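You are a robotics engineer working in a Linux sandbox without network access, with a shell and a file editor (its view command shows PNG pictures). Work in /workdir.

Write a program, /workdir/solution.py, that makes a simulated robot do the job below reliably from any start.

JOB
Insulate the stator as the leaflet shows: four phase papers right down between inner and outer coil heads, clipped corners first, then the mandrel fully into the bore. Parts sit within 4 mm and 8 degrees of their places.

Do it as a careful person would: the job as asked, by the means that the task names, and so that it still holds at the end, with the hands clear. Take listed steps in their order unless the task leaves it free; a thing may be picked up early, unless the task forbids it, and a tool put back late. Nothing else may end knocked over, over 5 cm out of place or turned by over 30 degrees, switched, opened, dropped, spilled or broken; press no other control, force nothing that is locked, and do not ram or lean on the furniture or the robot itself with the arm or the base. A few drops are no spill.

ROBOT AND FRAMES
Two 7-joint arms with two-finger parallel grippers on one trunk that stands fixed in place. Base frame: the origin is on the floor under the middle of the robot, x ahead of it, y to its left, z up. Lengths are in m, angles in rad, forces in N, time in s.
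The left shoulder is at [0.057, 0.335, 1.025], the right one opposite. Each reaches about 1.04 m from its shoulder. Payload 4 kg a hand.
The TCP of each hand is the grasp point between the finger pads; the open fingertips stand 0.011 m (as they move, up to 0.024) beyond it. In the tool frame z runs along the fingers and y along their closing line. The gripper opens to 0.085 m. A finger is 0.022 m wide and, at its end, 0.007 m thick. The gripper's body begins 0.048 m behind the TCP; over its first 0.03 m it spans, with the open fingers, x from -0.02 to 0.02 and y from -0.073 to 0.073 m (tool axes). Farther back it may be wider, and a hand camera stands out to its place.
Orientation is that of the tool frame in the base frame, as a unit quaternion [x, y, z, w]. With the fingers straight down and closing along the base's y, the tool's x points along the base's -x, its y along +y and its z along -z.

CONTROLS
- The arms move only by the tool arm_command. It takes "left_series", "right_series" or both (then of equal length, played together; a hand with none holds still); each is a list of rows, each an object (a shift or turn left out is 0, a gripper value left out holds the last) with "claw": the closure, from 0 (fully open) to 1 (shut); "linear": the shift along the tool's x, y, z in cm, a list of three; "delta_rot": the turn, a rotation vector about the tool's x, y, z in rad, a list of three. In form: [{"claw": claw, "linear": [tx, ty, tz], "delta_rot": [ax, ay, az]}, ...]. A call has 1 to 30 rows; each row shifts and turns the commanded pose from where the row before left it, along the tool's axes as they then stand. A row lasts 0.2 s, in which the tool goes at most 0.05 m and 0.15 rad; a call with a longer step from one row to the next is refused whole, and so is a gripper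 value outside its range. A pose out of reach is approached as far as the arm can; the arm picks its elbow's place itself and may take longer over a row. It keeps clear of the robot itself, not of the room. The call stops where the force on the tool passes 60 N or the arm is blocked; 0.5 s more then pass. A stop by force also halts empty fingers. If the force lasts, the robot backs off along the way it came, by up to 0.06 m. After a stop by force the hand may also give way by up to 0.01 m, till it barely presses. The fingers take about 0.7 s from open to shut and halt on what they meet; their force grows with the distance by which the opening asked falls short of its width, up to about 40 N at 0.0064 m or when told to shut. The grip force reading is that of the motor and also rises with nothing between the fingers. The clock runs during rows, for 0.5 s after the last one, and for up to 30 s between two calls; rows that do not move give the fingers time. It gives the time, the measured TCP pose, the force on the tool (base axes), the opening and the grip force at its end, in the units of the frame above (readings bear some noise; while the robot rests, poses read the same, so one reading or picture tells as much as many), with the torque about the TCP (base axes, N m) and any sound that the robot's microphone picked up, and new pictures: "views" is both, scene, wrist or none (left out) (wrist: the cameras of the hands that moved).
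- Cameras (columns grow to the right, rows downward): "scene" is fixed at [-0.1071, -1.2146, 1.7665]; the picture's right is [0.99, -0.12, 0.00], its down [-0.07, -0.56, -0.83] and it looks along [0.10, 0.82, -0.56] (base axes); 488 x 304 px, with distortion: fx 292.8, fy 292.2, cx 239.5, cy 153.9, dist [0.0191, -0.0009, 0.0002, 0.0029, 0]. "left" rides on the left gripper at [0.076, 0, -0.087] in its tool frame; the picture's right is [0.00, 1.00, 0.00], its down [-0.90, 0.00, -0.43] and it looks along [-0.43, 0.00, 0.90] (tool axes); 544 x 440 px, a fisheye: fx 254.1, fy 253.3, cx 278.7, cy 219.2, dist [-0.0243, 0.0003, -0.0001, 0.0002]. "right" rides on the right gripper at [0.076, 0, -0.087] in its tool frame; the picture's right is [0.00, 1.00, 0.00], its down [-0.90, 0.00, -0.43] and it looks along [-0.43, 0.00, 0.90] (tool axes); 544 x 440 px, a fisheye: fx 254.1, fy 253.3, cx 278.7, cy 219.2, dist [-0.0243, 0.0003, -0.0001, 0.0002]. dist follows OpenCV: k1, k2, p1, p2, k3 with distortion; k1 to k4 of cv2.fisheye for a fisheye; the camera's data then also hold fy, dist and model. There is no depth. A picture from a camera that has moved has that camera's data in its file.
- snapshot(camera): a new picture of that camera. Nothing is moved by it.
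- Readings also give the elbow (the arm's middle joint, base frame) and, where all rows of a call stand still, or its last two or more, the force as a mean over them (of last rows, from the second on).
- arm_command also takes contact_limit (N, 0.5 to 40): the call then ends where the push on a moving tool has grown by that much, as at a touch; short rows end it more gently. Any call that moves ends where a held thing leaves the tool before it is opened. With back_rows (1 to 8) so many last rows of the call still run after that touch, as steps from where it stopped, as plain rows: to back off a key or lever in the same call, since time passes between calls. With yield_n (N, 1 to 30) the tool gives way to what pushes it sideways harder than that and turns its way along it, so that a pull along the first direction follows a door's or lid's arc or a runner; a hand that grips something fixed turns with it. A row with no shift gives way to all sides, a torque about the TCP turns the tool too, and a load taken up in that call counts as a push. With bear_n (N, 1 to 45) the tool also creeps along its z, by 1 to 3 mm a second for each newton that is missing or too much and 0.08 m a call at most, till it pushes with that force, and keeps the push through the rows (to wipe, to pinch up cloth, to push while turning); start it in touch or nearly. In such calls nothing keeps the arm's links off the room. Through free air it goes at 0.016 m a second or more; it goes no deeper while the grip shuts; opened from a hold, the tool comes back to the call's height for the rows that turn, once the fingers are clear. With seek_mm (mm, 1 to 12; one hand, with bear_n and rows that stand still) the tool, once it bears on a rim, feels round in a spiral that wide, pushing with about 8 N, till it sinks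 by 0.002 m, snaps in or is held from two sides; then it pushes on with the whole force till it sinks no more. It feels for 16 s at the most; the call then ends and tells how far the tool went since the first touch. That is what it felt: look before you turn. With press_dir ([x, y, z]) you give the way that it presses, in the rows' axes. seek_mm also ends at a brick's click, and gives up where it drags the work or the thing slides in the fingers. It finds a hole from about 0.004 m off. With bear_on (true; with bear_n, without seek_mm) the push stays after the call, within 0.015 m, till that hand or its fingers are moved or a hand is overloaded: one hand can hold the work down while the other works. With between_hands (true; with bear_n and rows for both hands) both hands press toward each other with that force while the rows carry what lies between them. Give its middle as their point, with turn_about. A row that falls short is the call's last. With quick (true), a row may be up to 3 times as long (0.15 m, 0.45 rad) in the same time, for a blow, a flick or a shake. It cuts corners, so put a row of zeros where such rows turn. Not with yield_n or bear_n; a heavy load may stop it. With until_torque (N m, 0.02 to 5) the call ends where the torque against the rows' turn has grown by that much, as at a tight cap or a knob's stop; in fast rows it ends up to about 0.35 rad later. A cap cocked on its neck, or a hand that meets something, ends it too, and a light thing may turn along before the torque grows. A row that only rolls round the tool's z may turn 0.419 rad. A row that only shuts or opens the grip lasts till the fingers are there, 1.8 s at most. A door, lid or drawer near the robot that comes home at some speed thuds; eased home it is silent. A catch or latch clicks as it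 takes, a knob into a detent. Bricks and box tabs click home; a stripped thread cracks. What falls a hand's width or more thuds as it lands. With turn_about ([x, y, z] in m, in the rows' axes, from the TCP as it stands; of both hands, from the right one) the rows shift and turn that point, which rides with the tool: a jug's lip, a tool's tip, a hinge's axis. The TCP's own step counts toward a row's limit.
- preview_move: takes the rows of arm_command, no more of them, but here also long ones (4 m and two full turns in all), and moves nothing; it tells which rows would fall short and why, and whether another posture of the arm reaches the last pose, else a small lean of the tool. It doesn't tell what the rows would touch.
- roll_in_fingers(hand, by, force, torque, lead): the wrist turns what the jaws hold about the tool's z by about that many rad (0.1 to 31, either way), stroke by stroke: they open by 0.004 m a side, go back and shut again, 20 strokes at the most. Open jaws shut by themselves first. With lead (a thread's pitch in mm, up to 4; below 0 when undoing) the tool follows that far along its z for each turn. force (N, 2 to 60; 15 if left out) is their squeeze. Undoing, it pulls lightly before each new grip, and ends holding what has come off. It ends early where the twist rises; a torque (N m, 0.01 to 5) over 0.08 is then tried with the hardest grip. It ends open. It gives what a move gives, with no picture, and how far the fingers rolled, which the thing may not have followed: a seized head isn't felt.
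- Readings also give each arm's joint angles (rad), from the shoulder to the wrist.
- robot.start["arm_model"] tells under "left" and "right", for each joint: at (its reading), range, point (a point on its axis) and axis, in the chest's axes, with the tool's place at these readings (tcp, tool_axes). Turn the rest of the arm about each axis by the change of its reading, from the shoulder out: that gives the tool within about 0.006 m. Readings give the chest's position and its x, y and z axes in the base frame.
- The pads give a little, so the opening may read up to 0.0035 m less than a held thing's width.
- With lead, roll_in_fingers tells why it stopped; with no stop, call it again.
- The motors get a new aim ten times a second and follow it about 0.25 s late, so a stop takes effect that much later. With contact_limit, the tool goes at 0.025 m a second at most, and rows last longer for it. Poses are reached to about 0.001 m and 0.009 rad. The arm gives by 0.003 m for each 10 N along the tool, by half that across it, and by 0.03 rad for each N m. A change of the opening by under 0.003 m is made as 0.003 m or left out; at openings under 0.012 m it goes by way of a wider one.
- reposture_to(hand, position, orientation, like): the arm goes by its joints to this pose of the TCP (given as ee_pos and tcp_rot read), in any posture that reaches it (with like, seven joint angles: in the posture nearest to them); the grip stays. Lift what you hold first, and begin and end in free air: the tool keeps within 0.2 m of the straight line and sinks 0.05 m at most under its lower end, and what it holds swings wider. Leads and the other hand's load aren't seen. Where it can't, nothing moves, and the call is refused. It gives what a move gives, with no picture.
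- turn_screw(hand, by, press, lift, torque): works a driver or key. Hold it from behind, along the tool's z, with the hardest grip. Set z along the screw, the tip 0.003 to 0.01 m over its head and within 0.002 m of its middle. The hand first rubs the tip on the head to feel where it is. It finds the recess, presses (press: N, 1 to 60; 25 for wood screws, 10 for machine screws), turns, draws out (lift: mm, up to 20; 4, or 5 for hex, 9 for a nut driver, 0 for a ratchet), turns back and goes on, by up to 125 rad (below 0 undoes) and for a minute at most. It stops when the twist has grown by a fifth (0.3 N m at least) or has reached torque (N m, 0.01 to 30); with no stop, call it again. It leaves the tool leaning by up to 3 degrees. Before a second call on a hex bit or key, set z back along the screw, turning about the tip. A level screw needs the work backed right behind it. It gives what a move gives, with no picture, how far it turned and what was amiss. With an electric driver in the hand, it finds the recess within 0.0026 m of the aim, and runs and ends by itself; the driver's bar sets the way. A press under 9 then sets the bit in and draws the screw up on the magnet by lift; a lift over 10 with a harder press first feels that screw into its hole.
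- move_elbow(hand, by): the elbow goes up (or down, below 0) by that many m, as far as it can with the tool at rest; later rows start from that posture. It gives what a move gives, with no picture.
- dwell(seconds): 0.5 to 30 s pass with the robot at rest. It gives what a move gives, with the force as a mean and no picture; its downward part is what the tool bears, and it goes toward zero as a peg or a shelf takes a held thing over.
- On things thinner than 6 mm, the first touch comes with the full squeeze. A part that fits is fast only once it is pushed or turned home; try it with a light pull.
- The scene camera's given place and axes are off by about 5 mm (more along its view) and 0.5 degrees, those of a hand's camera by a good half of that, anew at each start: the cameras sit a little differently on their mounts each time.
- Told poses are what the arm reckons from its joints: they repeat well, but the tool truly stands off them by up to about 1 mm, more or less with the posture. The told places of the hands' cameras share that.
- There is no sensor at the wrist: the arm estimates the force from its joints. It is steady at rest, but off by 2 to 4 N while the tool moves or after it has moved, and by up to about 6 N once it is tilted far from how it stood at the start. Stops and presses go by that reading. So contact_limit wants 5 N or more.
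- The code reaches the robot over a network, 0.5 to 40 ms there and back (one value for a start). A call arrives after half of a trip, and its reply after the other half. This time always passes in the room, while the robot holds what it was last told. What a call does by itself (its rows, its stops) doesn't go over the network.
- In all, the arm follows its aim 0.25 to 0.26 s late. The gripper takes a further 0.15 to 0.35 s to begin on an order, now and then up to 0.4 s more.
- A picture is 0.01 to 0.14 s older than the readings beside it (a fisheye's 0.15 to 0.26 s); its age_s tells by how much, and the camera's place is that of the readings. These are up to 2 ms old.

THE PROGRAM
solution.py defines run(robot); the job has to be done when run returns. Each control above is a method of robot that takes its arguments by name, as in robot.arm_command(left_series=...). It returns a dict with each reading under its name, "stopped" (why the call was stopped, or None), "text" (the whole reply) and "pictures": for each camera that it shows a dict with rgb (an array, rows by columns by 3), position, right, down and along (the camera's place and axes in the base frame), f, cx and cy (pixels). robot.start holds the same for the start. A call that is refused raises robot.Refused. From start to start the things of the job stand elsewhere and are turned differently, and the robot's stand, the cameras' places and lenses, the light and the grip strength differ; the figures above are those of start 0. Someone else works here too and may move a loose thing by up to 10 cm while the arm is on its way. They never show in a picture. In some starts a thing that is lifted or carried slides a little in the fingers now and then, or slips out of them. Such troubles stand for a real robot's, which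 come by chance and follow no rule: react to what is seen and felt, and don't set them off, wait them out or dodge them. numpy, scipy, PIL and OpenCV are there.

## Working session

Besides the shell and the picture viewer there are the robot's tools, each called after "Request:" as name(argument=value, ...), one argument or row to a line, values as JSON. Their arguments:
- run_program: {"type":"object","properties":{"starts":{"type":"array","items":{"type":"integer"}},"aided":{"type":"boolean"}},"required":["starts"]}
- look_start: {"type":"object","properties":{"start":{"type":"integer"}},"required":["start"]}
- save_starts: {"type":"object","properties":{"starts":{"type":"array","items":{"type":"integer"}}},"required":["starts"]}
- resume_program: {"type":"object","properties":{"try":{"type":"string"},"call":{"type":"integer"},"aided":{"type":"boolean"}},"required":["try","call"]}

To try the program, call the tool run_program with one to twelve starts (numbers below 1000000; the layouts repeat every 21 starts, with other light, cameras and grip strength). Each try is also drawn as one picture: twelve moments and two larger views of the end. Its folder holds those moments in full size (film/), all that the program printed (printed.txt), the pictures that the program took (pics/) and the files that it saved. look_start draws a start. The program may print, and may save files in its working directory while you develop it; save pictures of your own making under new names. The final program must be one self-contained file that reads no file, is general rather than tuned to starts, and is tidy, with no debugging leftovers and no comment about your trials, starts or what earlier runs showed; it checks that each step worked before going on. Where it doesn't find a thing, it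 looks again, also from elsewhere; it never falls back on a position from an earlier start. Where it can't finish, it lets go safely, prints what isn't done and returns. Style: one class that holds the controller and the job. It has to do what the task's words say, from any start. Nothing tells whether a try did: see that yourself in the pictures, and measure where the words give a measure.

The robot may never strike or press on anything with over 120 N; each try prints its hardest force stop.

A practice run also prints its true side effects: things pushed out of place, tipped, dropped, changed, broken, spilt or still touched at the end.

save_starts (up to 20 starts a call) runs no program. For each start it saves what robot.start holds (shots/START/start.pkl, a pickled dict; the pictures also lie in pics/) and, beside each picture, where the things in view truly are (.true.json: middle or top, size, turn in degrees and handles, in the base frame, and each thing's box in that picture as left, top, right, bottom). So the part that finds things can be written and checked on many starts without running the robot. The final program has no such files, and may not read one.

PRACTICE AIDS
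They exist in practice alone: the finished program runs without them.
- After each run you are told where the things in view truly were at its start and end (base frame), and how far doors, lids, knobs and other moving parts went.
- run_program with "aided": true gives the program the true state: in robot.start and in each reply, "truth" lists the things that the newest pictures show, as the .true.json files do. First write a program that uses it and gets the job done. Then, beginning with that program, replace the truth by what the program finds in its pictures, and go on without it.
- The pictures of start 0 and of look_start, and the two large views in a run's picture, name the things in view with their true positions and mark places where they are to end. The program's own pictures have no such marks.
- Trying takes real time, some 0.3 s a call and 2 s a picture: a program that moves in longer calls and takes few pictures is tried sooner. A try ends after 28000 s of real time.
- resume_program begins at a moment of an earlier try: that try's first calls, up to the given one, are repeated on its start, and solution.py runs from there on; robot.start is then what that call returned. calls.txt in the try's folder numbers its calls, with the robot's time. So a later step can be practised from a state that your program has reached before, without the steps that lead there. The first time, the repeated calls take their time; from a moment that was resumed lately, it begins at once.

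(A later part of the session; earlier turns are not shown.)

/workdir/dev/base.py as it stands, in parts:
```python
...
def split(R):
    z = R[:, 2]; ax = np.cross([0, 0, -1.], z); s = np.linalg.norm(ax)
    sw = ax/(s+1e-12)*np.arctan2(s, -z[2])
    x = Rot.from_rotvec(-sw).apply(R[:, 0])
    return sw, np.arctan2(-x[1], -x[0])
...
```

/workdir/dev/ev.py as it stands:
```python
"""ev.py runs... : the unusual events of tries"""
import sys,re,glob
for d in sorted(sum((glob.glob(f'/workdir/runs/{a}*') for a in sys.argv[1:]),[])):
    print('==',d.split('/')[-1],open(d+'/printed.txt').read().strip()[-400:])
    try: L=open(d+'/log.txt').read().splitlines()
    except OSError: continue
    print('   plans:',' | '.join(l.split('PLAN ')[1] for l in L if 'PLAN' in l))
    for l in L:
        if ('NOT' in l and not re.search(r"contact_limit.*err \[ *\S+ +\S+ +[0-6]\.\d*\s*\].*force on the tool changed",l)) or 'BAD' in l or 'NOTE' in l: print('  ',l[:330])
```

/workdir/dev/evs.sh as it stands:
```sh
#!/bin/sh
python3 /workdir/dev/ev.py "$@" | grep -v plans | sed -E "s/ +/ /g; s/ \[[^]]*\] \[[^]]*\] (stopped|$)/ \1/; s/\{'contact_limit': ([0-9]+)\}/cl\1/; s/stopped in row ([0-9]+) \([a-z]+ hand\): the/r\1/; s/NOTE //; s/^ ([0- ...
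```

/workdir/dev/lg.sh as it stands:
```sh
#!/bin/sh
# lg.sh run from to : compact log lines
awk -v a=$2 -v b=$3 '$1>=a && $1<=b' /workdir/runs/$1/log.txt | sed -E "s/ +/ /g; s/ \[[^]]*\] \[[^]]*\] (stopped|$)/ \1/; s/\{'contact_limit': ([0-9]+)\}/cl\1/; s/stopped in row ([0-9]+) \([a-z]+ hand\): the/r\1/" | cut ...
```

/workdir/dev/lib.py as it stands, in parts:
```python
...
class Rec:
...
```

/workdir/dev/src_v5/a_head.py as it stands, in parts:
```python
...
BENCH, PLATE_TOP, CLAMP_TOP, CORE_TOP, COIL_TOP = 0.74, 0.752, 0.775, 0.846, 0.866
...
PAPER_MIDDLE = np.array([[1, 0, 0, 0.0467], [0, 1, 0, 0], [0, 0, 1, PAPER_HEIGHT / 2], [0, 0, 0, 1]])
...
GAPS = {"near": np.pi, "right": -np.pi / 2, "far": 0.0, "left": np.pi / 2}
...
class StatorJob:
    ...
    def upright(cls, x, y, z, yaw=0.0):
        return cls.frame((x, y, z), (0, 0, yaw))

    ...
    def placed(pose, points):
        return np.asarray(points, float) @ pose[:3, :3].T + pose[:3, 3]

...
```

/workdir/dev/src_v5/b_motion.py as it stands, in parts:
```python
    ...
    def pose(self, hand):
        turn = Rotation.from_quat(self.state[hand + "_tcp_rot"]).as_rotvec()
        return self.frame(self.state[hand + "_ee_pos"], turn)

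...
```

```bash
cd /workdir && dev/evs.sh 040 | cut -c1-170 | head -150
```

```text
== 040_start68 ERR [1.0, 0.3, 1.1, 1.2] 1.1 todo [] time 493.5 calls 342
40 grip off [ 4. -0. 2.] lean 18 tip 16.5
67 inspect failed near 1
78 shift near [-0.3 -3.5 0. ]
90 inspect failed near 1
104 shift near [-0.5 -4.4 0. ]
151 inspect failed right 1
162 shift right [-4.4 0. 0. ]
225 inspect failed far 1
238 shift far [ 0.1 -3.5 0. ]
292 inspect failed left 1
303 shift left [-3.3 -0.6 0. ]
334 play left 20 cl14 NOT [0.671 0.029 0.899] err [ 0.8 -0. 7.7] 0.008 [-2.6, 1.4, 7.0] 0.0422 
336 play left 4 NOT [0.672 0.029 0.947] err [-0.3 0. -7.3] 0.01 [-1.3, 0.1, -1.2] 0.0603 
== 040_start71 ERR [1.0, 0.3, 2.1, 2.2] 1.1 todo [] time 512.9 calls 363
104 inspect failed right 1
118 shift right [-4.7 0.3 0. ]
204 inspect failed left 1
215 shift left [-3.6 -0. 0. ]
231 inspect failed near 1
243 shift near [0. 3. 0.]
263 inspect failed far 1
274 shift far [-1.3 2.5 0. ]
286 inspect failed far 1
297 shift far [ 0.5 -2.3 0. ]
355 play right 20 cl14 NOT [0.668 0.028 0.899] err [1.4 1. 8.1] 0.007 [0.2, -2.0, 7.4] 0.042 
357 play right 5 NOT [0.669 0.029 0.947] err [-1. -0.5 -7.5] 0.005 [1.0, -3.8, -0.2] 0.0605 
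== 040_start72 Stopped: no paper could be put into the left gap. Not put in: the paper of the left gap, the mandrel.
ERR [1.2, 2.0, 0.3, 66.3] 254.8 todo ['left', 'mandrel'] time 1756.2 calls 1137
31 play right 5 NOT [0.571 0.031 0.823] err [ 0.6 -0.5 0.3] 0.003 [-1.0, -1.0, -1.5] 0.0 r5 held thing left the tool
44 inspect failed near 0
97 inspect failed near 1
109 shift near [-0.1 3.6 0. ]
168 play right 15 NOT [ 0.718 -0.129 0.96 ] err [-217.4 116.2 -22.1] 0.374 [0.6, 0.9, 0.2] 0.0 r5 held thing left the tool
181 inspect failed far 0
== 040_start78 ERR [2.9, 0.2, 2.9, 0.1] 1.2 todo [] time 702.2 calls 472
35 stray [ 0.7337 -0.4617 0.7781] up [ 0.04 0.01 -1. ] yaw -86
35 scoop 12.3 right tip [ 45. -25. 7.] dir [-0.1 -0.3 0.9] serve 100
48 laid [array([ 0.3472, -0.4308, 0.74 ])]
57 stray [ 0.35 -0.4362 0.7438] up [-1. 0.04 -0.01] yaw 37
57 scoop 6.0 right tip [45. 22. 26.] dir [ 0.3 -0.7 -0.6] serve 125
102 inspect failed near 1
116 shift near [-2. -3. 0.]
178 inspect failed right 1
191 shift right [-2. 2.1 0. ]
248 inspect failed far 1
260 shift far [2.3 1.5 0. ]
278 play right 25 NOT [ 0.606 -0.423 0.96 ] err [ 87.1 68. -49. ] 2.046 [1.7, 2.1, -1.4] 0.0 r4 held thing left the tool
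291 inspect failed left 0
315 stray [ 0.702 -0.3737 0.7691] up [-1. 0. -0.01] yaw -82
315 scoop 13.8 right tip [ 45. -22. 16.] dir [0.3 0.7 0.6] serve 100
330 laid [array([ 0.3469, -0.431 , 0.74 ])]
338 stray [ 0.3499 -0.4326 0.7449] up [-1. -0.03 0.02] yaw 43
338 scoop 4.6 left tip [45. 22. 26.] dir [ 0.3 -0.7 -0.6] serve 2
371 stray [ 0.3594 -0.4374 0.745 ] up [-1. -0.01 -0.01] yaw 27
371 scoop 12.3 left tip [45. 22. 26.] dir [ 0.3 -0.7 -0.6] serve 2
420 inspect failed left 1
432 shift left [ 3.2 -3.5 0. ]
463 play right 20 cl14 NOT [ 0.564 -0.452 0.899] err [1.5 0.6 8. ] 0.007 [0.1, 1.5, -1.2] 0.0416 r20 touch
```

```bash
cd /workdir && cat > dev/t26.py <<'EOF'
exec(open('/workdir/dev/lib.py').read())
# history of the true offsets (radial, tangential, yaw) of the papers in the gaps
for n in [d.split('/')[-1] for p in sys.argv[1:] for d in sorted(glob.glob(f'/workdir/runs/{p}*'))]:
    R=Rec(n); s=R.job
    true=s.upright(*np.round(s.belief[:2],2),0,0) if abs(s.belief[2])<0.3 else s.upright(0.5657,-0.4525,0,-np.pi/4)
    notes={int(l.split()[0]):' '.join(l.split()[2:]) for l in open(R.dir+'/log.txt') if 'shift' in l or 'INSPECT' in l or 'inspect' in l}
    last={}; print('==',n,s.belief[:2],np.degrees(s.belief[2]).round(1))
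    for c,(name,kw,r) in enumerate(R.log):
        if name=='snapshot':
            for g in GAPS:
                ts=true@s.upright(0,0,CORE_TOP,GAPS[g])@PAPER_MIDDLE
                T=min((t for t in r.get('truth',[]) if 'curved' in t['name']),key=lambda t:norm(ts[:3,3]-t['centre']),default=None)
                if T is None: continue
                e=s.placed(inv(ts),T['centre'])*1000
                if norm(e)>9: continue
                dy=(T['yaw']-np.degrees(np.arctan2(ts[1,0],ts[0,0]))+180)%360-180
                v=tuple(np.r_[e,dy].round(1))
                if last.get(g)!=v: print('   ',c,g,v); last[g]=v
        if c in notes: print(c,notes[c])
EOF
python3 dev/t26.py 040_start78 040_start71 040_start68
```

```text
== 040_start78 [ 0.5661 -0.452 ] -45.0
    87 near (0.1, -3.4, 0.0, -4.0)
102 NOTE inspect failed near 1
116 NOTE shift near [-2. -3. 0.]
    120 near (0.1, 2.3, 0.0, 3.0)
124 INSPECT ['near'] 0
    163 right (-0.6, 2.7, 0.0, 2.0)
178 NOTE inspect failed right 1
191 NOTE shift right [-2. 2.1 0. ]
    195 right (-0.6, -0.1, 0.0, -1.0)
199 INSPECT ['right'] 0
    233 far (-0.2, -2.3, 0.0, -5.0)
248 NOTE inspect failed far 1
260 NOTE shift far [2.3 1.5 0. ]
    264 far (-0.2, -2.3, 0.0, -3.0)
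264 INSPECT ['far'] 0
291 NOTE inspect failed left 0
    405 left (0.5, 4.4, 0.0, 5.0)
420 NOTE inspect failed left 1
432 NOTE shift left [ 3.2 -3.5 0. ]
    436 left (0.5, 0.1, 0.0, 2.0)
436 INSPECT ['left'] 0
444 INSPECT ['near', 'right', 'far', 'left'] 0
469 INSPECT bore
== 040_start71 [0.6682 0.0284] -0.1
    51 near (-0.7, 2.0, 0.0, 3.0)
58 INSPECT ['near'] 3
    89 right (0.3, 4.0, 0.0, 5.0)
104 NOTE inspect failed right 1
118 NOTE shift right [-4.7 0.3 0. ]
    122 right (0.3, 0.0, 0.0, -1.0)
126 INSPECT ['right'] 0
    156 far (0.3, -2.0, 0.0, -3.0)
158 INSPECT ['far'] 1
    189 left (-0.7, -3.0, 0.0, -3.0)
204 NOTE inspect failed left 1
215 NOTE shift left [-3.6 -0. 0. ]
    219 left (-0.7, 2.0, 0.0, 2.0)
219 INSPECT ['left'] 0
231 NOTE inspect failed near 1
243 NOTE shift near [0. 3. 0.]
    247 near (0.3, -1.0, 0.0, -2.0)
251 INSPECT ['near'] 0
263 NOTE inspect failed far 1
274 NOTE shift far [-1.3 2.5 0. ]
    278 far (-0.7, 2.0, 0.0, 4.0)
286 NOTE inspect failed far 1
297 NOTE shift far [ 0.5 -2.3 0. ]
    301 far (0.3, 2.0, 0.0, 4.0)
305 INSPECT ['far'] 0
313 INSPECT ['near', 'right', 'far', 'left'] 0
361 INSPECT bore
== 040_start68 [0.6706 0.0272] -0.0
    52 near (0.3, -3.0, 0.0, -5.0)
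67 NOTE inspect failed near 1
78 NOTE shift near [-0.3 -3.5 0. ]
    82 near (0.3, -4.0, 0.0, -8.0)
90 NOTE inspect failed near 1
104 NOTE shift near [-0.5 -4.4 0. ]
    108 near (0.3, -1.0, 0.0, -3.0)
108 INSPECT ['near'] 0
    136 right (0.3, 4.0, 0.0, 4.0)
151 NOTE inspect failed right 1
162 NOTE shift right [-4.4 0. 0. ]
    166 right (0.3, 0.0, 0.0, -2.0)
174 INSPECT ['right'] 0
    210 far (0.3, 4.0, 0.0, 5.0)
225 NOTE inspect failed far 1
238 NOTE shift far [ 0.1 -3.5 0. ]
    242 far (0.3, 1.0, 0.0, 4.0)
242 INSPECT ['far'] 0
    277 left (-0.7, -3.0, 0.0, -4.0)
292 NOTE inspect failed left 1
303 NOTE shift left [-3.3 -0.6 0. ]
    307 left (-0.7, 1.0, 0.0, 2.0)
307 INSPECT ['left'] 0
315 INSPECT ['near', 'right', 'far', 'left'] 0
340 INSPECT bore
```

```bash
cd /workdir && dev/lg.sh 040_start72 20 46 170 | grep -vE "stator ok|0\.872|0\.88 " | head -40; echo ...; dev/lg.sh 040_start72 160 400 170 | grep -vE "stator ok|0\.872|0\.88 |play" | head -90
```

```text
 20 38.2 spot board [(0.83, [0.549, 0.016]), (0.76, [0.793, -0.384]), (0.51, [0.733, -0.192])]
 20 38.2 match holder [0.5504 0.0171 0.752 ] yaw 21.7 tilt 0.0 c 55 l 0.95 moved [1.6 0.9 0. ] [ 0. 0. -0.6] TRUE-est [ 0.6 -0.1 0. ] 22.0 0
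 20 38.2 match curved [ 0.4961 -0.0046 0.77 ] yaw 21.3 tilt 0.0 c 91 l 0.93 moved [ 0.4 -0.1 0. ] [ 0. 0. -0.5] TRUE-est [ 0.9 -0.4 0. ] 22.0 0
 20 38.2 match curved [0.5333 0.0105 0.77 ] yaw 21.8 tilt 0.0 c 83 l 0.95 moved [0.5 0.2 0. ] [0. 0. 0.] TRUE-est [ 0.7 -0.5 0. ] 22.0 0
 20 38.2 match curved [0.5704 0.0249 0.77 ] yaw 21.4 tilt 0.0 c 79 l 0.96 moved [ 0.3 -0.2 0. ] [ 0. 0. -0.4] TRUE-est [0.6 0.1 0. ] 22.0 0
 20 38.2 match curved [0.6072 0.0398 0.77 ] yaw 21.8 tilt 0.0 c 79 l 0.96 moved [-0. 0. 0.] [0. 0. 0.1] TRUE-est [0.8 0.2 0. ] 22.0 0
 20 38.2 PLAN near right 2 lean 15 at 5
 22 45.0 play right 19 ok [0.571 0.03 0.96 ] err [-0.1 1.1 -0.7] 0.002 [-1.2, -0.8, 0.9] 0.0201 
 25 47.5 match curved [0.5704 0.0263 0.77 ] yaw 21.6 tilt 0.0 c 70 l 0.95 moved [0.5 1.4 0. ] [0. 0. 0.2] TRUE-est [ 0.6 -1.3 0. ] 22.0 0
 29 52.2 play right 7 cl7 ok [0.571 0.031 0.793] err [-0.1 -0. -0.3] 0.004 [-0.6, 0.2, 1.6] 0.0201 
 30 53.9 shut 0.0024 37.6 [-1.0, 0.6, 1.6] 
 31 55.4 play right 5 NOT [0.571 0.031 0.823] err [ 0.6 -0.5 0.3] 0.003 [-1.0, -1.0, -1.5] 0.0 r5 held thing left the tool; the commanded pose is now the measured one
 33 62.6 play right 27 ok [ 0.609 -0.271 0.946] err [-0.5 0.1 0.3] 0.002 [-1.1, 2.2, 1.3] 0.0201 
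 37 68.7 play right 19 ok [ 0.528 -0.04 0.946] err [ 0. 0.1 -0.6] 0.004 [-1.4, 0.1, -0.1] 0.0201 
 40 70.4 match curved [ 0.6221 -0.12 0.864 ] yaw 179.5 tilt 0.0 c -7 l -0.27 moved [0.4 0.2 0. ] [ 0. 0. -0.3] TRUE-est [-52.1 144. -94. ] 19.0 0
 41 73.4 play right 11 ok [ 0.53 -0.169 0.963] err [-0.1 -0.1 1. ] 0.004 [-0.9, 1.5, -0.7] 0.0201 
 44 75.1 match curved [ 0.622 -0.12 0.864] yaw 179.4 tilt 0.0 c -7 l -0.27 moved [0.4 0.2 0. ] [ 0. 0. -0.4] TRUE-est [-52. 144. -94.] 19.0 0
 44 75.1 match curved [ 0.6218 -0.1204 0.864 ] yaw 179.7 tilt 0.0 c 2 l 0.09 moved [0.7 0.3 0. ] [ 0. 0. -0.1] TRUE-est [-51.8 144.4 -94. ] 19.0 0
 44 75.1 NOTE inspect failed near 0
...
163 235.6 match curved [ 0.4951 -0.0049 0.77 ] yaw 21.5 tilt 0.0 c 92 l 0.97 moved [-0.2 -0.4 0. ] [0. 0. 0.2] TRUE-est [-0.1 -0.1 0. ] 21.0 0
166 240.0 shut 0.0027 38.3 [-0.2, 0.0, 2.5] 
173 248.4 match curved [ 0.716 -0.1209 0.864 ] yaw -1.0 tilt 0.0 c 7 l 0.15 moved [0.2 0. 0. ] [ 0. 0. -1.1] TRUE-est [-48. -46.1 0. ] -94.0 0
177 254.6 match curved [ 0.716 -0.121 0.864] yaw -1.1 tilt 0.0 c 7 l 0.15 moved [0.2 0. 0. ] [ 0. 0. -1.2] TRUE-est [-48. -46. 0.] -94.0 0
177 254.6 match curved [ 0.716 -0.1188 0.864 ] yaw 1.6 tilt 0.0 c -6 l -0.13 moved [0.2 0. 0. ] [0. 0. 1.6] TRUE-est [-48. -48.2 0. ] -94.0 0
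181 259.2 match curved [ 0.716 -0.1209 0.864 ] yaw -1.0 tilt 0.0 c 7 l 0.15 moved [0.2 0. 0. ] [ 0. 0. -1.1] TRUE-est [-48. -46.1 0. ] -94.0 0
181 259.2 match curved [ 0.716 -0.1188 0.864 ] yaw 1.6 tilt 0.0 c -6 l -0.13 moved [0.2 0. 0. ] [0. 0. 1.5] TRUE-est [-48. -48.2 0. ] -94.0 0
181 259.2 match curved [ 0.7161 -0.1208 0.864 ] yaw -0.6 tilt 0.0 c 0 l -0.02 moved [ 0.2 -0.2 0. ] [ 0. 0. -0.7] TRUE-est [-48.1 -46.2 0. ] -94.0 0
181 259.2 NOTE inspect failed far 0
185 262.8 spot board [(0.93, [0.545, 0.016]), (0.77, [0.793, -0.38]), (0.52, [0.733, -0.192])]
185 262.8 match holder [0.5482 0.0176 0.752 ] yaw 21.5 tilt 0.0 c 57 l 0.96 moved [3.5 0.5 0. ] [0. 0. 0.4] TRUE-est [ 0.8 -0.6 0. ] 21.0 0
185 262.8 match curved [0.5341 0.0114 0.77 ] yaw 22.0 tilt 0.0 c 15 l 0.66 moved [ 3.4 -0.6 0. ] [0. 0. 0.4] TRUE-est [72.9 28.6 0. ] 22.0 0
185 262.8 match curved [0.6053 0.0401 0.77 ] yaw 22.2 tilt 0.0 c 86 l 0.96 moved [0.2 0. 0. ] [0. 0. 0.7] TRUE-est [ 1.7 -0.1 0. ] 22.0 0
189 266.3 spot board [(0.94, [0.549, 0.02]), (0.75, [0.789, -0.388]), (0.59, [0.941, -0.248])]
189 266.3 match holder [0.5481 0.0176 0.752 ] yaw 21.6 tilt 0.0 c 50 l 0.97 moved [-1.8 -1.7 0. ] [0. 0. 0.1] TRUE-est [ 0.9 -0.6 0. ] 21.0 0
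189 266.3 match curved [0.6059 0.04 0.77 ] yaw 21.9 tilt 0.0 c 76 l 0.95 moved [ 0.8 -0.5 0. ] [0. 0. 0.4] TRUE-est [1.1 0. 0. ] 22.0 0
193 271.0 spot board [(0.95, [0.541, 0.012]), (0.44, [0.617, 0.044]), (0.32, [0.465, -0.016])]
193 271.0 match holder [0.5477 0.0169 0.752 ] yaw 21.5 tilt 0.0 c 45 l 0.86 moved [7.9 2.3 0. ] [ 0. 0. -0.1] TRUE-est [1.3 0.1 0. ] 21.0 0
193 271.0 match curved [0.6046 0.0396 0.77 ] yaw 21.4 tilt 0.0 c 70 l 0.96 moved [0.1 0.2 0. ] [ 0. 0. -0.] TRUE-est [2.4 0.4 0. ] 22.0 0
193 271.0 match curved [0.6041 0.0417 0.77 ] yaw -157.5 tilt 0.0 c 39 l 0.59 moved [-2.8 -2.3 0. ] [0. 0. 1.] TRUE-est [ 2.9 -1.7 0. ] 22.0 0
197 276.2 spot board [(0.72, [0.505, -0.008]), (0.58, [0.697, -0.02]), (0.43, [0.757, -0.592])]
197 276.2 match holder [ 0.5008 -0.0028 0.752 ] yaw 23.6 tilt 0.0 c 28 l 0.58 moved [-1.4 6.8 0. ] [ 0. 0. -3.8] TRUE-est [48.2 19.8 0. ] 21.0 0
197 276.2 PLAN far right 0 lean 5 at 0
202 284.9 match curved [0.606 0.0395 0.77 ] yaw 22.7 tilt 0.0 c 62 l 0.91 moved [ 0.4 -0.8 0. ] [0. 0. 0.4] TRUE-est [1. 0.5 0. ] 22.0 0
207 290.9 shut 0.0021 37.7 [0.6, -1.8, 0.8] 
216 304.0 match curved [ 0.7155 -0.1199 0.9074] yaw -0.4 tilt 1.0 c 67 l 0.84 moved [-0.2 -0. -1.8] [ 0.8 -0. -0.1] TRUE-est [ 0.5 -0.1 1.6] -1.0 2
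216 304.0 match curved [ 0.7157 -0.1202 0.9063] yaw 0.0 tilt 0.3 c 67 l 0.82 moved [-0.1 -0.6 5.1] [-0. -0.1 0.3] TRUE-est [0.3 0.2 2.7] -1.0 2
216 304.0 match curved [ 0.7157 -0.1206 0.9051] yaw 0.2 tilt 0.1 c 66 l 0.80 moved [-0.2 -1. 11.7] [-0.3 -0.3 0.4] TRUE-est [0.3 0.6 3.9] -1.0 2
221 307.7 match curved [ 0.7157 -0.1156 0.8966] yaw 4.6 tilt 1.0 c 68 l 0.78 moved [0.1 0.4 1.7] [1. 0.1 0.4] TRUE-est [ 0.3 -0.4 -0.6] 4.0 1
221 307.7 match curved [ 0.7157 -0.1162 0.8946] yaw 4.8 tilt 0.3 c 66 l 0.75 moved [-0. -0.2 7.6] [ 0.3 -0.1 0.5] TRUE-est [0.3 0.2 1.4] 4.0 1
221 307.7 match curved [ 0.7158 -0.1166 0.8934] yaw 4.9 tilt 0.9 c 65 l 0.72 moved [-0. -0.3 14.2] [-0.8 -0.3 0.7] TRUE-est [0.2 0.6 2.6] 4.0 1
230 318.9 match curved [ 0.7163 -0.1205 0.864 ] yaw -0.3 tilt 0.0 c 94 l 0.92 moved [ 0.5 -0.1 0. ] [ 0. 0. -0.4] TRUE-est [0.7 0.5 0. ] 1.0 0
230 318.9 match curved [ 0.7163 -0.1205 0.864 ] yaw 0.9 tilt 0.0 c 94 l 0.90 moved [ 0.5 -1.1 0. ] [0. 0. 0.8] TRUE-est [0.7 0.5 0. ] 1.0 0
230 318.9 INSPECT ['far'] 0
235 328.3 spot board [(1.0, [0.549, 0.016]), (0.77, [0.793, -0.38]), (0.46, [0.841, -0.444])]
235 328.3 match holder [0.5477 0.0173 0.752 ] yaw 21.5 tilt 0.0 c 55 l 0.97 moved [-0.9 1.9 0. ] [ 0. 0. -0.] TRUE-est [ 1.3 -0.3 0. ] 21.0 0
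235 328.3 match curved [0.5338 0.0114 0.77 ] yaw 22.0 tilt 0.0 c 14 l 0.66 moved [ 3.7 -0.4 0. ] [0. 0. 0.6] TRUE-est [ 90.2 -132.4 94. ] -178.0 0
239 331.8 spot board [(1.0, [0.549, 0.016]), (0.74, [0.793, -0.388]), (0.63, [0.945, -0.252])]
239 331.8 match holder [0.5477 0.0171 0.752 ] yaw 21.6 tilt 0.0 c 50 l 0.96 moved [-0.9 1.7 0. ] [0. 0. 0.1] TRUE-est [ 1.3 -0.1 0. ] 21.0 0
243 336.3 spot board [(1.0, [0.549, 0.016]), (0.45, [0.625, 0.044]), (0.37, [0.473, -0.012])]
243 336.3 match holder [0.5475 0.0166 0.752 ] yaw 21.5 tilt 0.0 c 56 l 0.96 moved [-1.3 1.3 0. ] [ 0. 0. -0.] TRUE-est [1.5 0.4 0. ] 21.0 0
247 340.7 spot board [(0.71, [0.509, -0.004]), (0.61, [0.689, -0.012]), (0.42, [0.745, -0.6])]
247 340.7 match holder [ 0.5006 -0.0029 0.752 ] yaw 23.7 tilt 0.0 c 31 l 0.57 moved [-7. 5. 0.] [ 0. 0. -3.8] TRUE-est [48.4 19.9 0. ] 21.0 0
247 340.7 spot patch [(0.96, [0.684, -0.177]), (0.91, [0.849, -0.21]), (0.82, [0.846, -0.168]), (0.78, [0.768, -0.276]), (0.68, [0.51, -0.336]), (0.62, [0.81, -0.276])]
247 340.7 spot patch [(0.96, [0.672, -0.204]), (0.93, [0.771, -0.306]), (0.92, [0.834, -0.249]), (0.68, [0.834, -0.207]), (0.64, [0.729, -0.306]), (0.53, [0.426, 0.057])]
247 340.7 spot patch [(0.47, [0.381, -0.099])]
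247 340.7 spot patch [(0.9, [0.678, -0.072]), (0.77, [0.639, -0.063]), (0.76, [0.747, 0.039]), (0.59, [0.693, -0.528]), (0.37, [0.591, 0.042])]
255 353.9 spot patch []
255 353.9 spot patch []
263 369.0 spot patch []
263 369.0 spot patch []
267 375.2 spot board [(1.0, [0.549, 0.016]), (0.76, [0.793, -0.384]), (0.43, [0.841, -0.448])]
267 375.2 match holder [0.5475 0.0171 0.752 ] yaw 21.5 tilt 0.0 c 49 l 0.97 moved [-1.1 1.8 0. ] [ 0. 0. -0.] TRUE-est [ 1.5 -0.1 0. ] 21.0 0
267 375.2 match curved [0.5338 0.011 0.77 ] yaw 22.1 tilt 0.0 c 12 l 0.65 moved [ 3.8 -0.6 0. ] [0. 0. 0.6] TRUE-est [ 90.2 -132. 94. ] -178.0 0
271 378.7 spot board [(1.0, [0.549, 0.016]), (0.73, [0.793, -0.392]), (0.65, [0.945, -0.252])]
271 378.7 match holder [0.5477 0.017 0.752 ] yaw 21.6 tilt 0.0 c 51 l 0.97 moved [-1. 1.7 0. ] [0. 0. 0.1] TRUE-est [ 1.3 -0. 0. ] 21.0 0
275 383.3 spot board [(1.0, [0.549, 0.016]), (0.46, [0.621, 0.052]), (0.37, [0.473, -0.012])]
275 383.3 match holder [0.5474 0.0167 0.752 ] yaw 21.5 tilt 0.0 c 54 l 0.96 moved [-1.3 1.4 0. ] [ 0. 0. -0.1] TRUE-est [1.6 0.3 0. ] 21.0 0
279 387.8 spot board [(0.73, [0.513, -0.004]), (0.62, [0.693, -0.016]), (0.43, [0.773, -0.588])]
279 387.8 match holder [ 0.5007 -0.0031 0.752 ] yaw 24.1 tilt 0.0 c 30 l 0.58 moved [-10.6 6.7 0. ] [ 0. 0. -3.4] TRUE-est [48.3 20.1 0. ] 21.0 0
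279 387.8 spot patch [(0.97, [0.684, -0.177]), (0.91, [0.849, -0.201]), (0.76, [0.516, -0.339]), (0.69, [0.84, -0.162]), (0.65, [0.489, -0.243]), (0.65, [0.786, -0.276])]
279 387.8 spot patch [(0.96, [0.672, -0.204]), (0.93, [0.771, -0.306]), (0.92, [0.834, -0.249]), (0.68, [0.834, -0.207]), (0.68, [0.729, -0.306]), (0.51, [0.429, 0.057])]
279 387.8 spot patch [(0.5, [0.378, -0.099])]
279 387.8 spot patch [(0.89, [0.678, -0.072]), (0.8, [0.75, 0.039]), (0.79, [0.639, -0.06]), (0.46, [0.696, -0.525]), (0.34, [0.591, 0.045])]
287 401.0 spot patch []
287 401.0 spot patch []
295 415.7 spot patch []
295 415.7 spot patch []
303 430.9 spot patch []
303 430.9 spot patch []
307 437.2 spot board [(1.0, [0.549, 0.016]), (0.75, [0.793, -0.384]), (0.47, [0.733, -0.192])]
307 437.2 match holder [0.5475 0.0171 0.752 ] yaw 21.5 tilt 0.0 c 56 l 0.97 moved [-1.1 1.7 0. ] [ 0. 0. -0.] TRUE-est [ 1.5 -0.1 0. ] 21.0 0
307 437.2 match curved [0.5338 0.0112 0.77 ] yaw 22.0 tilt 0.0 c 13 l 0.64 moved [ 3.9 -0.4 0. ] [0. 0. 0.6] TRUE-est [ 90.2 -132.2 94. ] -178.0 0
311 440.8 spot board [(1.0, [0.549, 0.016]), (0.73, [0.793, -0.392]), (0.63, [0.941, -0.248])]
311 440.8 match holder [0.5478 0.0171 0.752 ] yaw 21.5 tilt 0.0 c 52 l 0.97 moved [-0.9 1.7 0. ] [0. 0. 0.] TRUE-est [ 1.2 -0.1 0. ] 21.0 0
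315 445.3 spot board [(0.99, [0.549, 0.016]), (0.45, [0.625, 0.044]), (0.38, [0.473, -0.012])]
315 445.3 match holder [0.5474 0.0164 0.752 ] yaw 21.5 tilt 0.0 c 53 l 0.96 moved [-1.5 1.2 0. ] [0. 0. 0.] TRUE-est [1.6 0.6 0. ] 21.0 0
319 449.7 spot board [(0.72, [0.505, -0.008]), (0.6, [0.689, -0.012]), (0.43, [0.773, -0.588])]
319 449.7 match holder [ 0.5002 -0.0034 0.752 ] yaw 23.5 tilt 0.0 c 31 l 0.60 moved [-2.2 6.5 0. ] [ 0. 0. -4.] TRUE-est [48.8 20.4 0. ] 21.0 0
319 449.7 spot patch [(0.97, [0.684, -0.177]), (0.91, [0.849, -0.201]), (0.79, [0.789, -0.273]), (0.71, [0.516, -0.339]), (0.69, [0.84, -0.162]), (0.49, [0.498, -0.24])]
319 449.7 spot patch [(0.96, [0.672, -0.204]), (0.92, [0.834, -0.249]), (0.92, [0.774, -0.306]), (0.77, [0.732, -0.306]), (0.67, [0.834, -0.207]), (0.54, [0.426, 0.057])]
319 449.7 spot patch [(0.51, [0.381, -0.099])]
319 449.7 spot patch [(0.89, [0.678, -0.072]), (0.81, [0.747, 0.039]), (0.78, [0.639, -0.063]), (0.48, [0.69, -0.528]), (0.36, [0.591, 0.042])]
327 462.9 spot patch []
327 462.9 spot patch []
335 477.7 spot patch []
335 477.7 spot patch []
343 492.9 spot patch []
343 492.9 spot patch []
347 499.2 spot board [(1.0, [0.549, 0.016]), (0.78, [0.793, -0.38]), (0.45, [0.841, -0.444])]
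```

```bash
cd /workdir && cat > dev/t27.py <<'EOF'
exec(open('/workdir/dev/lib.py').read())
for n in [d.split('/')[-1] for p in sys.argv[1:] for d in sorted(glob.glob(f'/workdir/runs/{p}*'))]:
    R=Rec(n); s=R.job
    true=s.upright(*np.round(s.belief[:2],2),0,0) if abs(s.belief[2])<0.3 else s.upright(0.5657,-0.4525,0,-np.pi/4)
    L=open(R.dir+'/log.txt').read().split('\n')
    for i,l in enumerate(L):
        if 'NOTE shift' not in l: continue
        c=int(l.split()[0]); g=l.split()[4]; plan=[q for q in L[:i] if 'PLAN' in q][-1].split()[3:]; hand=plan[1]
        ts=true@s.upright(0,0,CORE_TOP,GAPS[g])@PAPER_MIDDLE
        print('==',n,c,*plan,l.split('[')[1]); last=None
        for k in range(c-9,c+5):
            name,kw,r=R.log[k]
            T=min((t for t in r.get('truth',[]) if 'curved' in t['name']),key=lambda t:norm(ts[:3,3]-t['centre']),default=None)
            if T is None or name=='dwell': continue
            e=s.placed(inv(ts),T['centre'])*1000; dy=(T['yaw']-np.degrees(np.arctan2(ts[1,0],ts[0,0]))+180)%360-180
            s.state=r; p=inv(ts)@s.pose(hand)
            if p[2,3]<0.06 or k>=c: print('  ',k,name[:4],'paper',np.r_[e,dy].round(1),T['tilt'],'tcp',(1000*p[:3,3]).round(1),'w',r[hand+'_width'],'F',(np.array(r[hand+'_ft_force'])@ts[:3,:3]).round(1))
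EOF
python3 dev/t27.py 040_start78 040_start68 | head -90
```

```text
== 040_start78 116 near right 0 lean 15 at 5 -2. -3.  0.]Traceback (most recent call last):
  File "/workdir/dev/t27.py", line 16, in <module>
    s.state=r; p=inv(ts)@s.pose(hand)
                         ~~~~~~^^^^^^
  File "<string>", line 153, in pose
KeyError: 'right_tcp_rot'
```

```bash
cd /workdir && sed -i "s/if T is None or name=='dwell': continue/if T is None or name=='dwell': continue\n            if name=='snapshot': r=R.log[k-1][2]/" dev/t27.py && python3 dev/t27.py 040_start78 040_start68 | head -90
```

```text
== 040_start78 116 near right 0 lean 15 at 5 -2. -3.  0.]
   108 arm_ paper [ 0.1 -3.4  0.  -4. ] 0 tcp [ 3.6  0.4 45.9] w 0.02 F [ 0.2 -0.5  0.3]
   109 arm_ paper [ 0.1 -3.4  0.  -4. ] 0 tcp [ 3.4  0.4 46.4] w 0.02 F [ 0.3 -0.6  0.3]
   110 arm_ paper [ 0.1 -3.4  0.  -4. ] 0 tcp [ 3.5 -0.8 29.6] w 0.02 F [ 0.  -0.6  0.5]
   111 arm_ paper [ 0.8 -2.7  1.   0. ] 2 tcp [ 3.4 -0.6 29.8] w 0.0024 F [0.1 1.1 0.6]
   112 arm_ paper [0.8 0.1 2.  3. ] 2 tcp [ 3.2  2.4 31.2] w 0.0024 F [-0.1 -1.1  0.1]
   113 arm_ paper [0.1 0.8 2.  3. ] 2 tcp [ 3.   2.5 31.2] w 0.0024 F [ 1.3 -1.3  0.2]
   114 arm_ paper [-0.6  1.6  1.   4. ] 2 tcp [ 2.7  3.7 30.1] w 0.0024 F [ 1.1 -0.5  1.1]
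   115 arm_ paper [0.1 2.3 0.  3. ] 0 tcp [ 2.3  3.2 30.8] w 0.0128 F [-0.4 -1.1  1.2]
   116 arm_ paper [0.1 2.3 0.  3. ] 0 tcp [ 2.3  3.3 71.1] w 0.0128 F [ 1.9 -0.8  0.7]
   117 arm_ paper [0.1 2.3 0.  3. ] 0 tcp [-22.2 144.5  99.2] w 0.0128 F [ 0.5 -1.6  0.8]
   118 arm_ paper [0.1 2.3 0.  3. ] 0 tcp [-22.1 144.4  99.3] w 0.0128 F [ 0.5 -1.6  0.5]
   120 snap paper [0.1 2.3 0.  3. ] 0 tcp [-22.1 144.4  99.2] w 0.0128 F [ 0.5 -1.6  0.5]
== 040_start78 191 right right 0 lean 15 at -5 -2.   2.1  0. ]
   184 arm_ paper [-0.6  2.7  0.   2. ] 0 tcp [ 1.2 -1.1 46. ] w 0.02 F [-2.1 -1.4  0.6]
   185 arm_ paper [-0.6  2.7  0.   2. ] 0 tcp [ 1.2 -2.  47.2] w 0.02 F [-2.3 -0.7  0.2]
   186 arm_ paper [-0.6  2.7  0.   2. ] 0 tcp [ 1.3 -2.2 47.1] w 0.02 F [-2.4 -1.   0.1]
   187 arm_ paper [-0.6  2.7  0.   2. ] 0 tcp [ 1.7 -1.  29.1] w 0.02 F [-1.6 -1.   0.1]
   188 arm_ paper [0.1 2.  0.  0. ] 1 tcp [ 2.8 -1.4 29.3] w 0.0024 F [ 0.9 -2.5  0.7]
   189 arm_ paper [-0.6 -0.1  2.  -2. ] 1 tcp [ 2.7 -4.1 30.5] w 0.0024 F [-0.8 -1.6 -0.7]
   190 arm_ paper [-0.6 -0.1  0.  -1. ] 0 tcp [ 2.7 -4.2 30.5] w 0.0128 F [-1.3 -1.6 -0.8]
   191 arm_ paper [-0.6 -0.1  0.  -1. ] 0 tcp [ 2.8 -4.  70.7] w 0.0128 F [-0.9  0.1  0.4]
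   192 arm_ paper [-0.6 -0.1  0.  -1. ] 0 tcp [ 97.7 -25.5  98.9] w 0.0128 F [-1.8 -0.7 -1.7]
   193 arm_ paper [-0.6 -0.1  0.  -1. ] 0 tcp [ 97.5 -25.2  98.7] w 0.0128 F [-2.  -0.6 -1.8]
   195 snap paper [-0.6 -0.1  0.  -1. ] 0 tcp [ 97.5 -25.2  98.7] w 0.0128 F [-2.  -0.6 -1.8]
== 040_start78 260 far right 0 lean 20 at -7 2.3 1.5 0. ]
   254 arm_ paper [-0.2 -2.3  0.  -5. ] 0 tcp [ 1.9 -7.6 47.2] w 0.02 F [-2.   0.8 -0.6]
   255 arm_ paper [-0.2 -2.3  0.  -5. ] 0 tcp [ 1.9 -8.8 46.8] w 0.02 F [-1.6  0.9 -0.8]
   256 arm_ paper [-0.2 -2.3  0.  -5. ] 0 tcp [ 0.7 -8.6 29.8] w 0.02 F [-2.1  1.1  1.4]
   257 arm_ paper [ 0.5 -4.4  0.  -8. ] 1 tcp [ 2.7 -8.9 30. ] w 0.0024 F [-0.2 -0.1  0.2]
   258 arm_ paper [ 0.5 -1.6  2.  -4. ] 2 tcp [ 3.1 -5.9 31.5] w 0.0024 F [-0.5  0.9 -0.6]
   259 arm_ paper [-0.2 -2.3  0.  -3. ] 0 tcp [ 3.2 -6.  31.1] w 0.0128 F [-1.3  1.  -0.3]
   260 arm_ paper [-0.2 -2.3  0.  -3. ] 0 tcp [ 3.2 -6.2 71.1] w 0.0128 F [ 0.2  1.3 -1. ]
   261 arm_ paper [-0.2 -2.3  0.  -3. ] 0 tcp [ -71.9 -144.1   98.5] w 0.0128 F [ 0.   0.8 -0.9]
   262 arm_ paper [-0.2 -2.3  0.  -3. ] 0 tcp [ -71.5 -143.8   98.6] w 0.0128 F [-0.6  0.7 -0.5]
   264 snap paper [-0.2 -2.3  0.  -3. ] 0 tcp [ -71.5 -143.8   98.5] w 0.0128 F [-0.4  0.8 -0.5]
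== 040_start78 432 left right 0 lean 15 at 5  3.2 -3.5  0. ]
   427 arm_ paper [0.5 4.4 0.  5. ] 0 tcp [ 2.6  8.7 46.6] w 0.02 F [2.1 1.1 0.2]
   428 arm_ paper [0.5 4.4 0.  5. ] 0 tcp [ 3.7  9.5 29.3] w 0.02 F [1.  1.  1.3]
   429 arm_ paper [1.2 5.1 0.  7. ] 2 tcp [ 3.6  8.6 29.3] w 0.0024 F [0.2 1.1 1.1]
   430 arm_ paper [1.2 0.8 1.  2. ] 1 tcp [ 3.7  4.2 30.2] w 0.0024 F [1.2 1.5 0.8]
   431 arm_ paper [0.5 0.1 0.  2. ] 0 tcp [ 3.5  4.1 30.3] w 0.0128 F [1.3 1.6 0.8]
   432 arm_ paper [0.5 0.1 0.  2. ] 0 tcp [ 3.6  3.8 70.8] w 0.0128 F [ 2.2  0.4 -1.9]
   433 arm_ paper [0.5 0.1 0.  2. ] 0 tcp [-190.9   24.6   98.9] w 0.0128 F [ 2.1 -0.1 -0.2]
   434 arm_ paper [0.5 0.1 0.  2. ] 0 tcp [-191.1   24.6   98.4] w 0.0128 F [2.1 0.3 0.4]
   436 snap paper [0.5 0.1 0.  2. ] 0 tcp [-191.1   24.6   98.4] w 0.0128 F [2.1 0.4 0.4]
== 040_start68 78 near left 0 lean 20 at -7 -0.3 -3.5  0. ]
   73 arm_ paper [ 0.3 -3.   0.  -5. ] 0 tcp [ 1.5 -6.8 47.3] w 0.02 F [ 0.2 -0.4  0.7]
   74 arm_ paper [ 0.3 -3.   0.  -5. ] 0 tcp [ 1.6 -6.8 29.8] w 0.02 F [ 0.7 -0.7  1.9]
   75 arm_ paper [ 0.3 -4.   0.  -8. ] 1 tcp [ 2.  -9.  30.1] w 0.0022 F [ 2.1 -2.3  0.7]
   76 arm_ paper [ 0.3 -4.   0.  -8. ] 0 tcp [ 2.2 -5.8 31.7] w 0.0059 F [ 0.7 -0.4 -0.4]
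   77 arm_ paper [ 0.3 -4.   0.  -8. ] 0 tcp [ 2.2 -5.8 31.7] w 0.0129 F [ 0.7 -0.4 -0.4]
   78 arm_ paper [ 0.3 -4.   0.  -8. ] 0 tcp [ 1.7 -5.4 71.7] w 0.0129 F [ 0.8 -1.5 -0.8]
   79 arm_ paper [ 0.3 -4.   0.  -8. ] 0 tcp [103.4  63.4  82.6] w 0.0129 F [-2.  -1.8 -0.3]
   80 arm_ paper [ 0.3 -4.   0.  -8. ] 0 tcp [103.5  63.6  82.4] w 0.0129 F [-1.8 -1.7 -0.4]
   82 snap paper [ 0.3 -4.   0.  -8. ] 0 tcp [103.5  63.6  82.5] w 0.0129 F [-1.8 -1.7 -0.4]
== 040_start68 104 near left 0 lean 20 at -7 -0.5 -4.4  0. ]
   96 arm_ paper [ 0.3 -4.   0.  -8. ] 0 tcp [ 1.4 -8.5 45.7] w 0.02 F [-0.2  0.3  1.1]
   97 arm_ paper [ 0.3 -4.   0.  -8. ] 0 tcp [ 1.3 -8.1 47.2] w 0.02 F [-0.5 -0.   0.5]
   98 arm_ paper [ 0.3 -4.   0.  -8. ] 0 tcp [ 0.8 -8.3 29.7] w 0.02 F [ 0.3 -1.5  0.7]
   99 arm_ paper [ 0.3 -4.   0.  -8. ] 0 tcp [ 1.4 -8.6 29.9] w 0.003 F [ 2.8 -2.5  0.9]
   100 arm_ paper [ 0.3  0.   1.  -3. ] 1 tcp [ 3.  -4.2 31. ] w 0.0022 F [ 2.3 -2.6  0.7]
   101 arm_ paper [ 0.3  0.   1.  -3. ] 1 tcp [ 3.  -4.2 31. ] w 0.0022 F [ 2.3 -2.6  0.6]
   102 arm_ paper [ 0.3  0.   2.  -3. ] 1 tcp [ 2.8 -4.4 31.2] w 0.0022 F [ 4.4 -3.8  1.3]
   103 arm_ paper [ 0.3 -1.   0.  -3. ] 0 tcp [ 2.8 -4.5 31.2] w 0.0129 F [ 0.2 -0.8  0.6]
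   104 arm_ paper [ 0.3 -1.   0.  -3. ] 0 tcp [ 1.2 -4.4 71.2] w 0.0129 F [-0.3 -0.5 -1. ]
   105 arm_ paper [ 0.3 -1.   0.  -3. ] 0 tcp [102.4  63.9  82.7] w 0.0129 F [ 0.  -0.7  0.5]
   106 arm_ paper [ 0.3 -1.   0.  -3. ] 0 tcp [102.4  64.2  82.8] w 0.0129 F [-0.1 -0.5  0.4]
   108 snap paper [ 0.3 -1.   0.  -3. ] 0 tcp [102.4  64.1  82.9] w 0.0129 F [ 0.  -0.6  0.4]
== 040_start68 162 right left 0 lean 20 at -7 -4.4  0.   0. ]
   157 arm_ paper [0.3 4.  0.  4. ] 0 tcp [ 4.5 -1.2 46.7] w 0.02 F [-1.1 -1.1  0.3]
   158 arm_ paper [0.3 4.  0.  4. ] 0 tcp [ 5.2 -1.6 30.1] w 0.02 F [-0.5 -0.3  0.3]
   159 arm_ paper [0.3 4.  0.  2. ] 3 tcp [ 4.7 -1.8 30.1] w 0.0022 F [-2.2 -1.   0.2]
   160 arm_ paper [ 1.3  0.   2.  -2. ] 2 tcp [ 4.5 -6.2 31.6] w 0.0022 F [-1.  0.  0.]
   161 arm_ paper [ 0.3  0.   0.  -2. ] 0 tcp [ 4.5 -6.1 31.5] w 0.0129 F [-0.2  0.2 -0.2]
   162 arm_ paper [ 0.3  0.   0.  -2. ] 0 tcp [ 4.2 -6.6 70.9] w 0.0129 F [ 0.4 -0.1 -1.3]
   163 arm_ paper [ 0.3  0.   0.  -2. ] 0 tcp [  17.7 -150.2   83.3] w 0.0129 F [-0.3  1.3  1.1]
   164 arm_ paper [ 0.3  0.   0.  -2. ] 0 tcp [  17.3 -149.8   81.8] w 0.0129 F [0.3 1.1 1.2]
   166 snap paper [ 0.3  0.   0.  -2. ] 0 tcp [  17.4 -149.7   82. ] w 0.0129 F [0.2 1.1 1.2]
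== 040_start68 238 far left 0 lean 30 at 13  0.1 -3.5  0. ]
   231 arm_ paper [0.3 4.  0.  5. ] 0 tcp [ 1.6 12.  47.2] w 0.02 F [-0.7  0.   1.5]
   232 arm_ paper [0.3 4.  0.  5. ] 0 tcp [ 1.8 11.6 29.5] w 0.02 F [-0.4  0.9  0.8]
   233 arm_ paper [0.3 4.  1.  8. ] 1 tcp [ 2.  12.1 30.1] w 0.003 F [-0.4  1.   0.2]
   234 arm_ paper [0.3 1.  2.  4. ] 1 tcp [ 2.8  9.2 31.1] w 0.003 F [ 0.7  2.6 -0.7]
   235 arm_ paper [0.3 1.  2.  4. ] 1 tcp [ 2.9  8.9 31.1] w 0.003 F [ 2.   2.7 -0.8]
   236 arm_ paper [0.3 1.  2.  4. ] 2 tcp [ 3.   9.1 31.2] w 0.003 F [ 1.5  2.7 -0.9]
   237 arm_ paper [0.3 1.  0.  4. ] 0 tcp [ 1.2  7.8 31. ] w 0.0129 F [-0.7  0.3 -0.1]
   238 arm_ paper [0.3 1.  0.  4. ] 0 tcp [ 2.   8.3 71.1] w 0.0129 F [-0.2  0.4 -0.7]
   239 arm_ paper [0.3 1.  0.  4. ] 0 tcp [-196.5  -64.5   82.5] w 0.0129 F [ 0.9 -0.1  0.8]
   240 arm_ paper [0.3 1.  0.  4. ] 0 tcp [-196.6  -64.9   83. ] w 0.0129 F [ 1.  -0.3  0.8]Exception ignored on flushing sys.stdout:
BrokenPipeError: [Errno 32] Broken pipe
```

```bash
cd /workdir && cat > dev/t28.py <<'EOF'
exec(open('/workdir/dev/lib.py').read())
R=Rec(sys.argv[1])
for c,(n,kw,r) in enumerate(R.log):
    if r.get('stopped') or 'force' in r.get('text','')[:0]: print(c,n,list(kw),r['time_s'],r['stopped'])
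for c in map(int,sys.argv[2:]): print(c,R.log[c][0],R.log[c][1],R.log[c][2]['text'][:900])
EOF
python3 dev/t28.py 040_start68; grep -n -i "force" runs/040_start68/calls.txt | head; head -3 runs/040_start68/calls.txt | cut -c1-300
```

```text
75 arm_command ['left_series'] 120.4 stopped in row 1 (left hand): the force on the tool passed its limit at 60 N (the readings are from after the stop); the commanded pose is now the measured one
1 6.6 s arm_command
2 8.0 s arm_command
3 14.5 s arm_command
```

```bash
cd /workdir && cat > dev/t29.py <<'EOF'
exec(open('/workdir/dev/lib.py').read())
from collections import defaultdict
G=defaultdict(list)
for n in [d.split('/')[-1] for p in sys.argv[1:] for d in sorted(glob.glob(f'/workdir/runs/{p}*'))]:
    try: R=Rec(n)
    except Exception: continue
    s=R.job; L=open(R.dir+'/log.txt').read().split('\n'); plan=None
    for l in L:
        w=l.split()
        if len(w)<4: continue
        if w[2]=='PLAN' and w[3]!='mandrel': plan=w
        if w[2]=='shut' and plan and 0.0004<float(w[3])<0.006:
            c=int(w[0]); hand=plan[4]; s.state=R.log[c][2]; tool=s.pose(hand)
            def pap(k):
                T=[t for t in R.log[k][2].get('truth',[]) if 'curved' in t['name']]
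                return min(T,key=lambda t:norm(tool[:2,3]-t['centre'][:2]),default=None)
            a,b,d=pap(c-1),pap(c),pap(c+1)
            if a and b and d and a['tilt']<3 and norm(tool[:2,3]-a['centre'][:2])<0.025:
                lean,at=int(plan[7]),int(plan[9])
                # side: the way the wrist leans, along the paper's y
                ya=np.radians(a['yaw']); side=-np.sign(tool[:2,2]@[-np.sin(ya),np.cos(ya)])
                padyaw=np.degrees(np.arctan2(tool[1,1],tool[0,1]))
                f=lambda x:(x+90)%180-90
                G['gap' if a['centre'][2]>0.85 else 'holder',lean,int(at*side)].append([side*f(b['yaw']-a['yaw']),side*f(d['yaw']-a['yaw']),side*f(padyaw-a['yaw']),side*f(padyaw-b['yaw']),float(w[3])*1000])
            plan=None
for k in sorted(G):
    v=np.array(G[k]); print(k,len(v),'turn at pinch, after move, pad before, pad after, width',v.mean(0).round(1),v.std(0).round(1))
EOF
python3 dev/t29.py 028 029 03 040
```

```text
('gap', 15, 5) 3 turn at pinch, after move, pad before, pad after, width [ 2.7  2.7  1.1 -1.5  2.4] [0.9 4.2 0.3 0.7 0. ]
('gap', 20, 7) 40 turn at pinch, after move, pad before, pad after, width [ 2.6  3.   2.6 -0.   2.4] [1.3 2.3 0.5 1.1 0.1]
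('gap', 25, 10) 8 turn at pinch, after move, pad before, pad after, width [2.  1.6 3.6 1.6 2.5] [0.7 1.6 0.3 0.8 0. ]
('gap', 30, 13) 9 turn at pinch, after move, pad before, pad after, width [3.3 3.1 5.5 2.2 3. ] [0.9 2.1 0.5 0.7 0. ]
('gap', 35, 15) 1 turn at pinch, after move, pad before, pad after, width [5.  7.  8.9 3.9 2.4] [0. 0. 0. 0. 0.]
('holder', 5, -10) 6 turn at pinch, after move, pad before, pad after, width [ -0.8  -0.8 -12.3 -11.4   2. ] [1.3 1.3 0.7 1.6 0. ]
('holder', 5, 0) 8 turn at pinch, after move, pad before, pad after, width [ 0.1  0.1 -2.  -2.2  2. ] [0.9 0.9 0.4 1.  0.1]
('holder', 5, 10) 3 turn at pinch, after move, pad before, pad after, width [0.  0.  7.8 7.8 2. ] [1.4 1.4 0.  1.4 0. ]
('holder', 10, -8) 2 turn at pinch, after move, pad before, pad after, width [  0.    0.  -11.7 -11.7   2.3] [1.  1.  0.7 1.7 0.1]
('holder', 10, 2) 10 turn at pinch, after move, pad before, pad after, width [-0.4 -0.4 -0.9 -0.5  2.4] [1.  1.  0.4 0.9 0.1]
('holder', 15, 5) 30 turn at pinch, after move, pad before, pad after, width [0.3 0.3 0.6 0.3 2.4] [0.8 1.  0.4 0.8 0.1]
('holder', 15, 15) 2 turn at pinch, after move, pad before, pad after, width [-0.5 -0.5  9.8 10.3  2.4] [0.5 0.5 0.3 0.8 0.1]
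('holder', 20, 7) 39 turn at pinch, after move, pad before, pad after, width [-0.   0.   2.3  2.3  2.6] [1.1 1.2 0.5 1.  0.3]
('holder', 20, 17) 4 turn at pinch, after move, pad before, pad after, width [ 0.2  0.8 12.2 11.9  2.8] [0.4 1.3 0.3 0.6 0.2]
('holder', 25, 10) 10 turn at pinch, after move, pad before, pad after, width [0.5 0.6 4.  3.5 2.8] [0.8 0.8 0.4 0.7 0.1]
('holder', 25, 20) 2 turn at pinch, after move, pad before, pad after, width [ 1.   1.  12.9 11.9  2.9] [0. 0. 0. 0. 0.]
('holder', 30, 13) 9 turn at pinch, after move, pad before, pad after, width [1.2 1.  6.  4.8 3.2] [1.3 1.5 0.4 1.2 0.1]
('holder', 35, 15) 4 turn at pinch, after move, pad before, pad after, width [0.8 0.8 7.8 7.1 3.2] [0.4 0.4 0.3 0.6 0. ]
('holder', 40, 18) 9 turn at pinch, after move, pad before, pad after, width [0.3 0.7 9.7 9.4 3.4] [0.7 1.1 0.4 0.5 0.2]
('holder', 45, 20) 2 turn at pinch, after move, pad before, pad after, width [-1.  -1.  10.  11.   3.2] [0.  0.  0.1 0.1 0.1]
```

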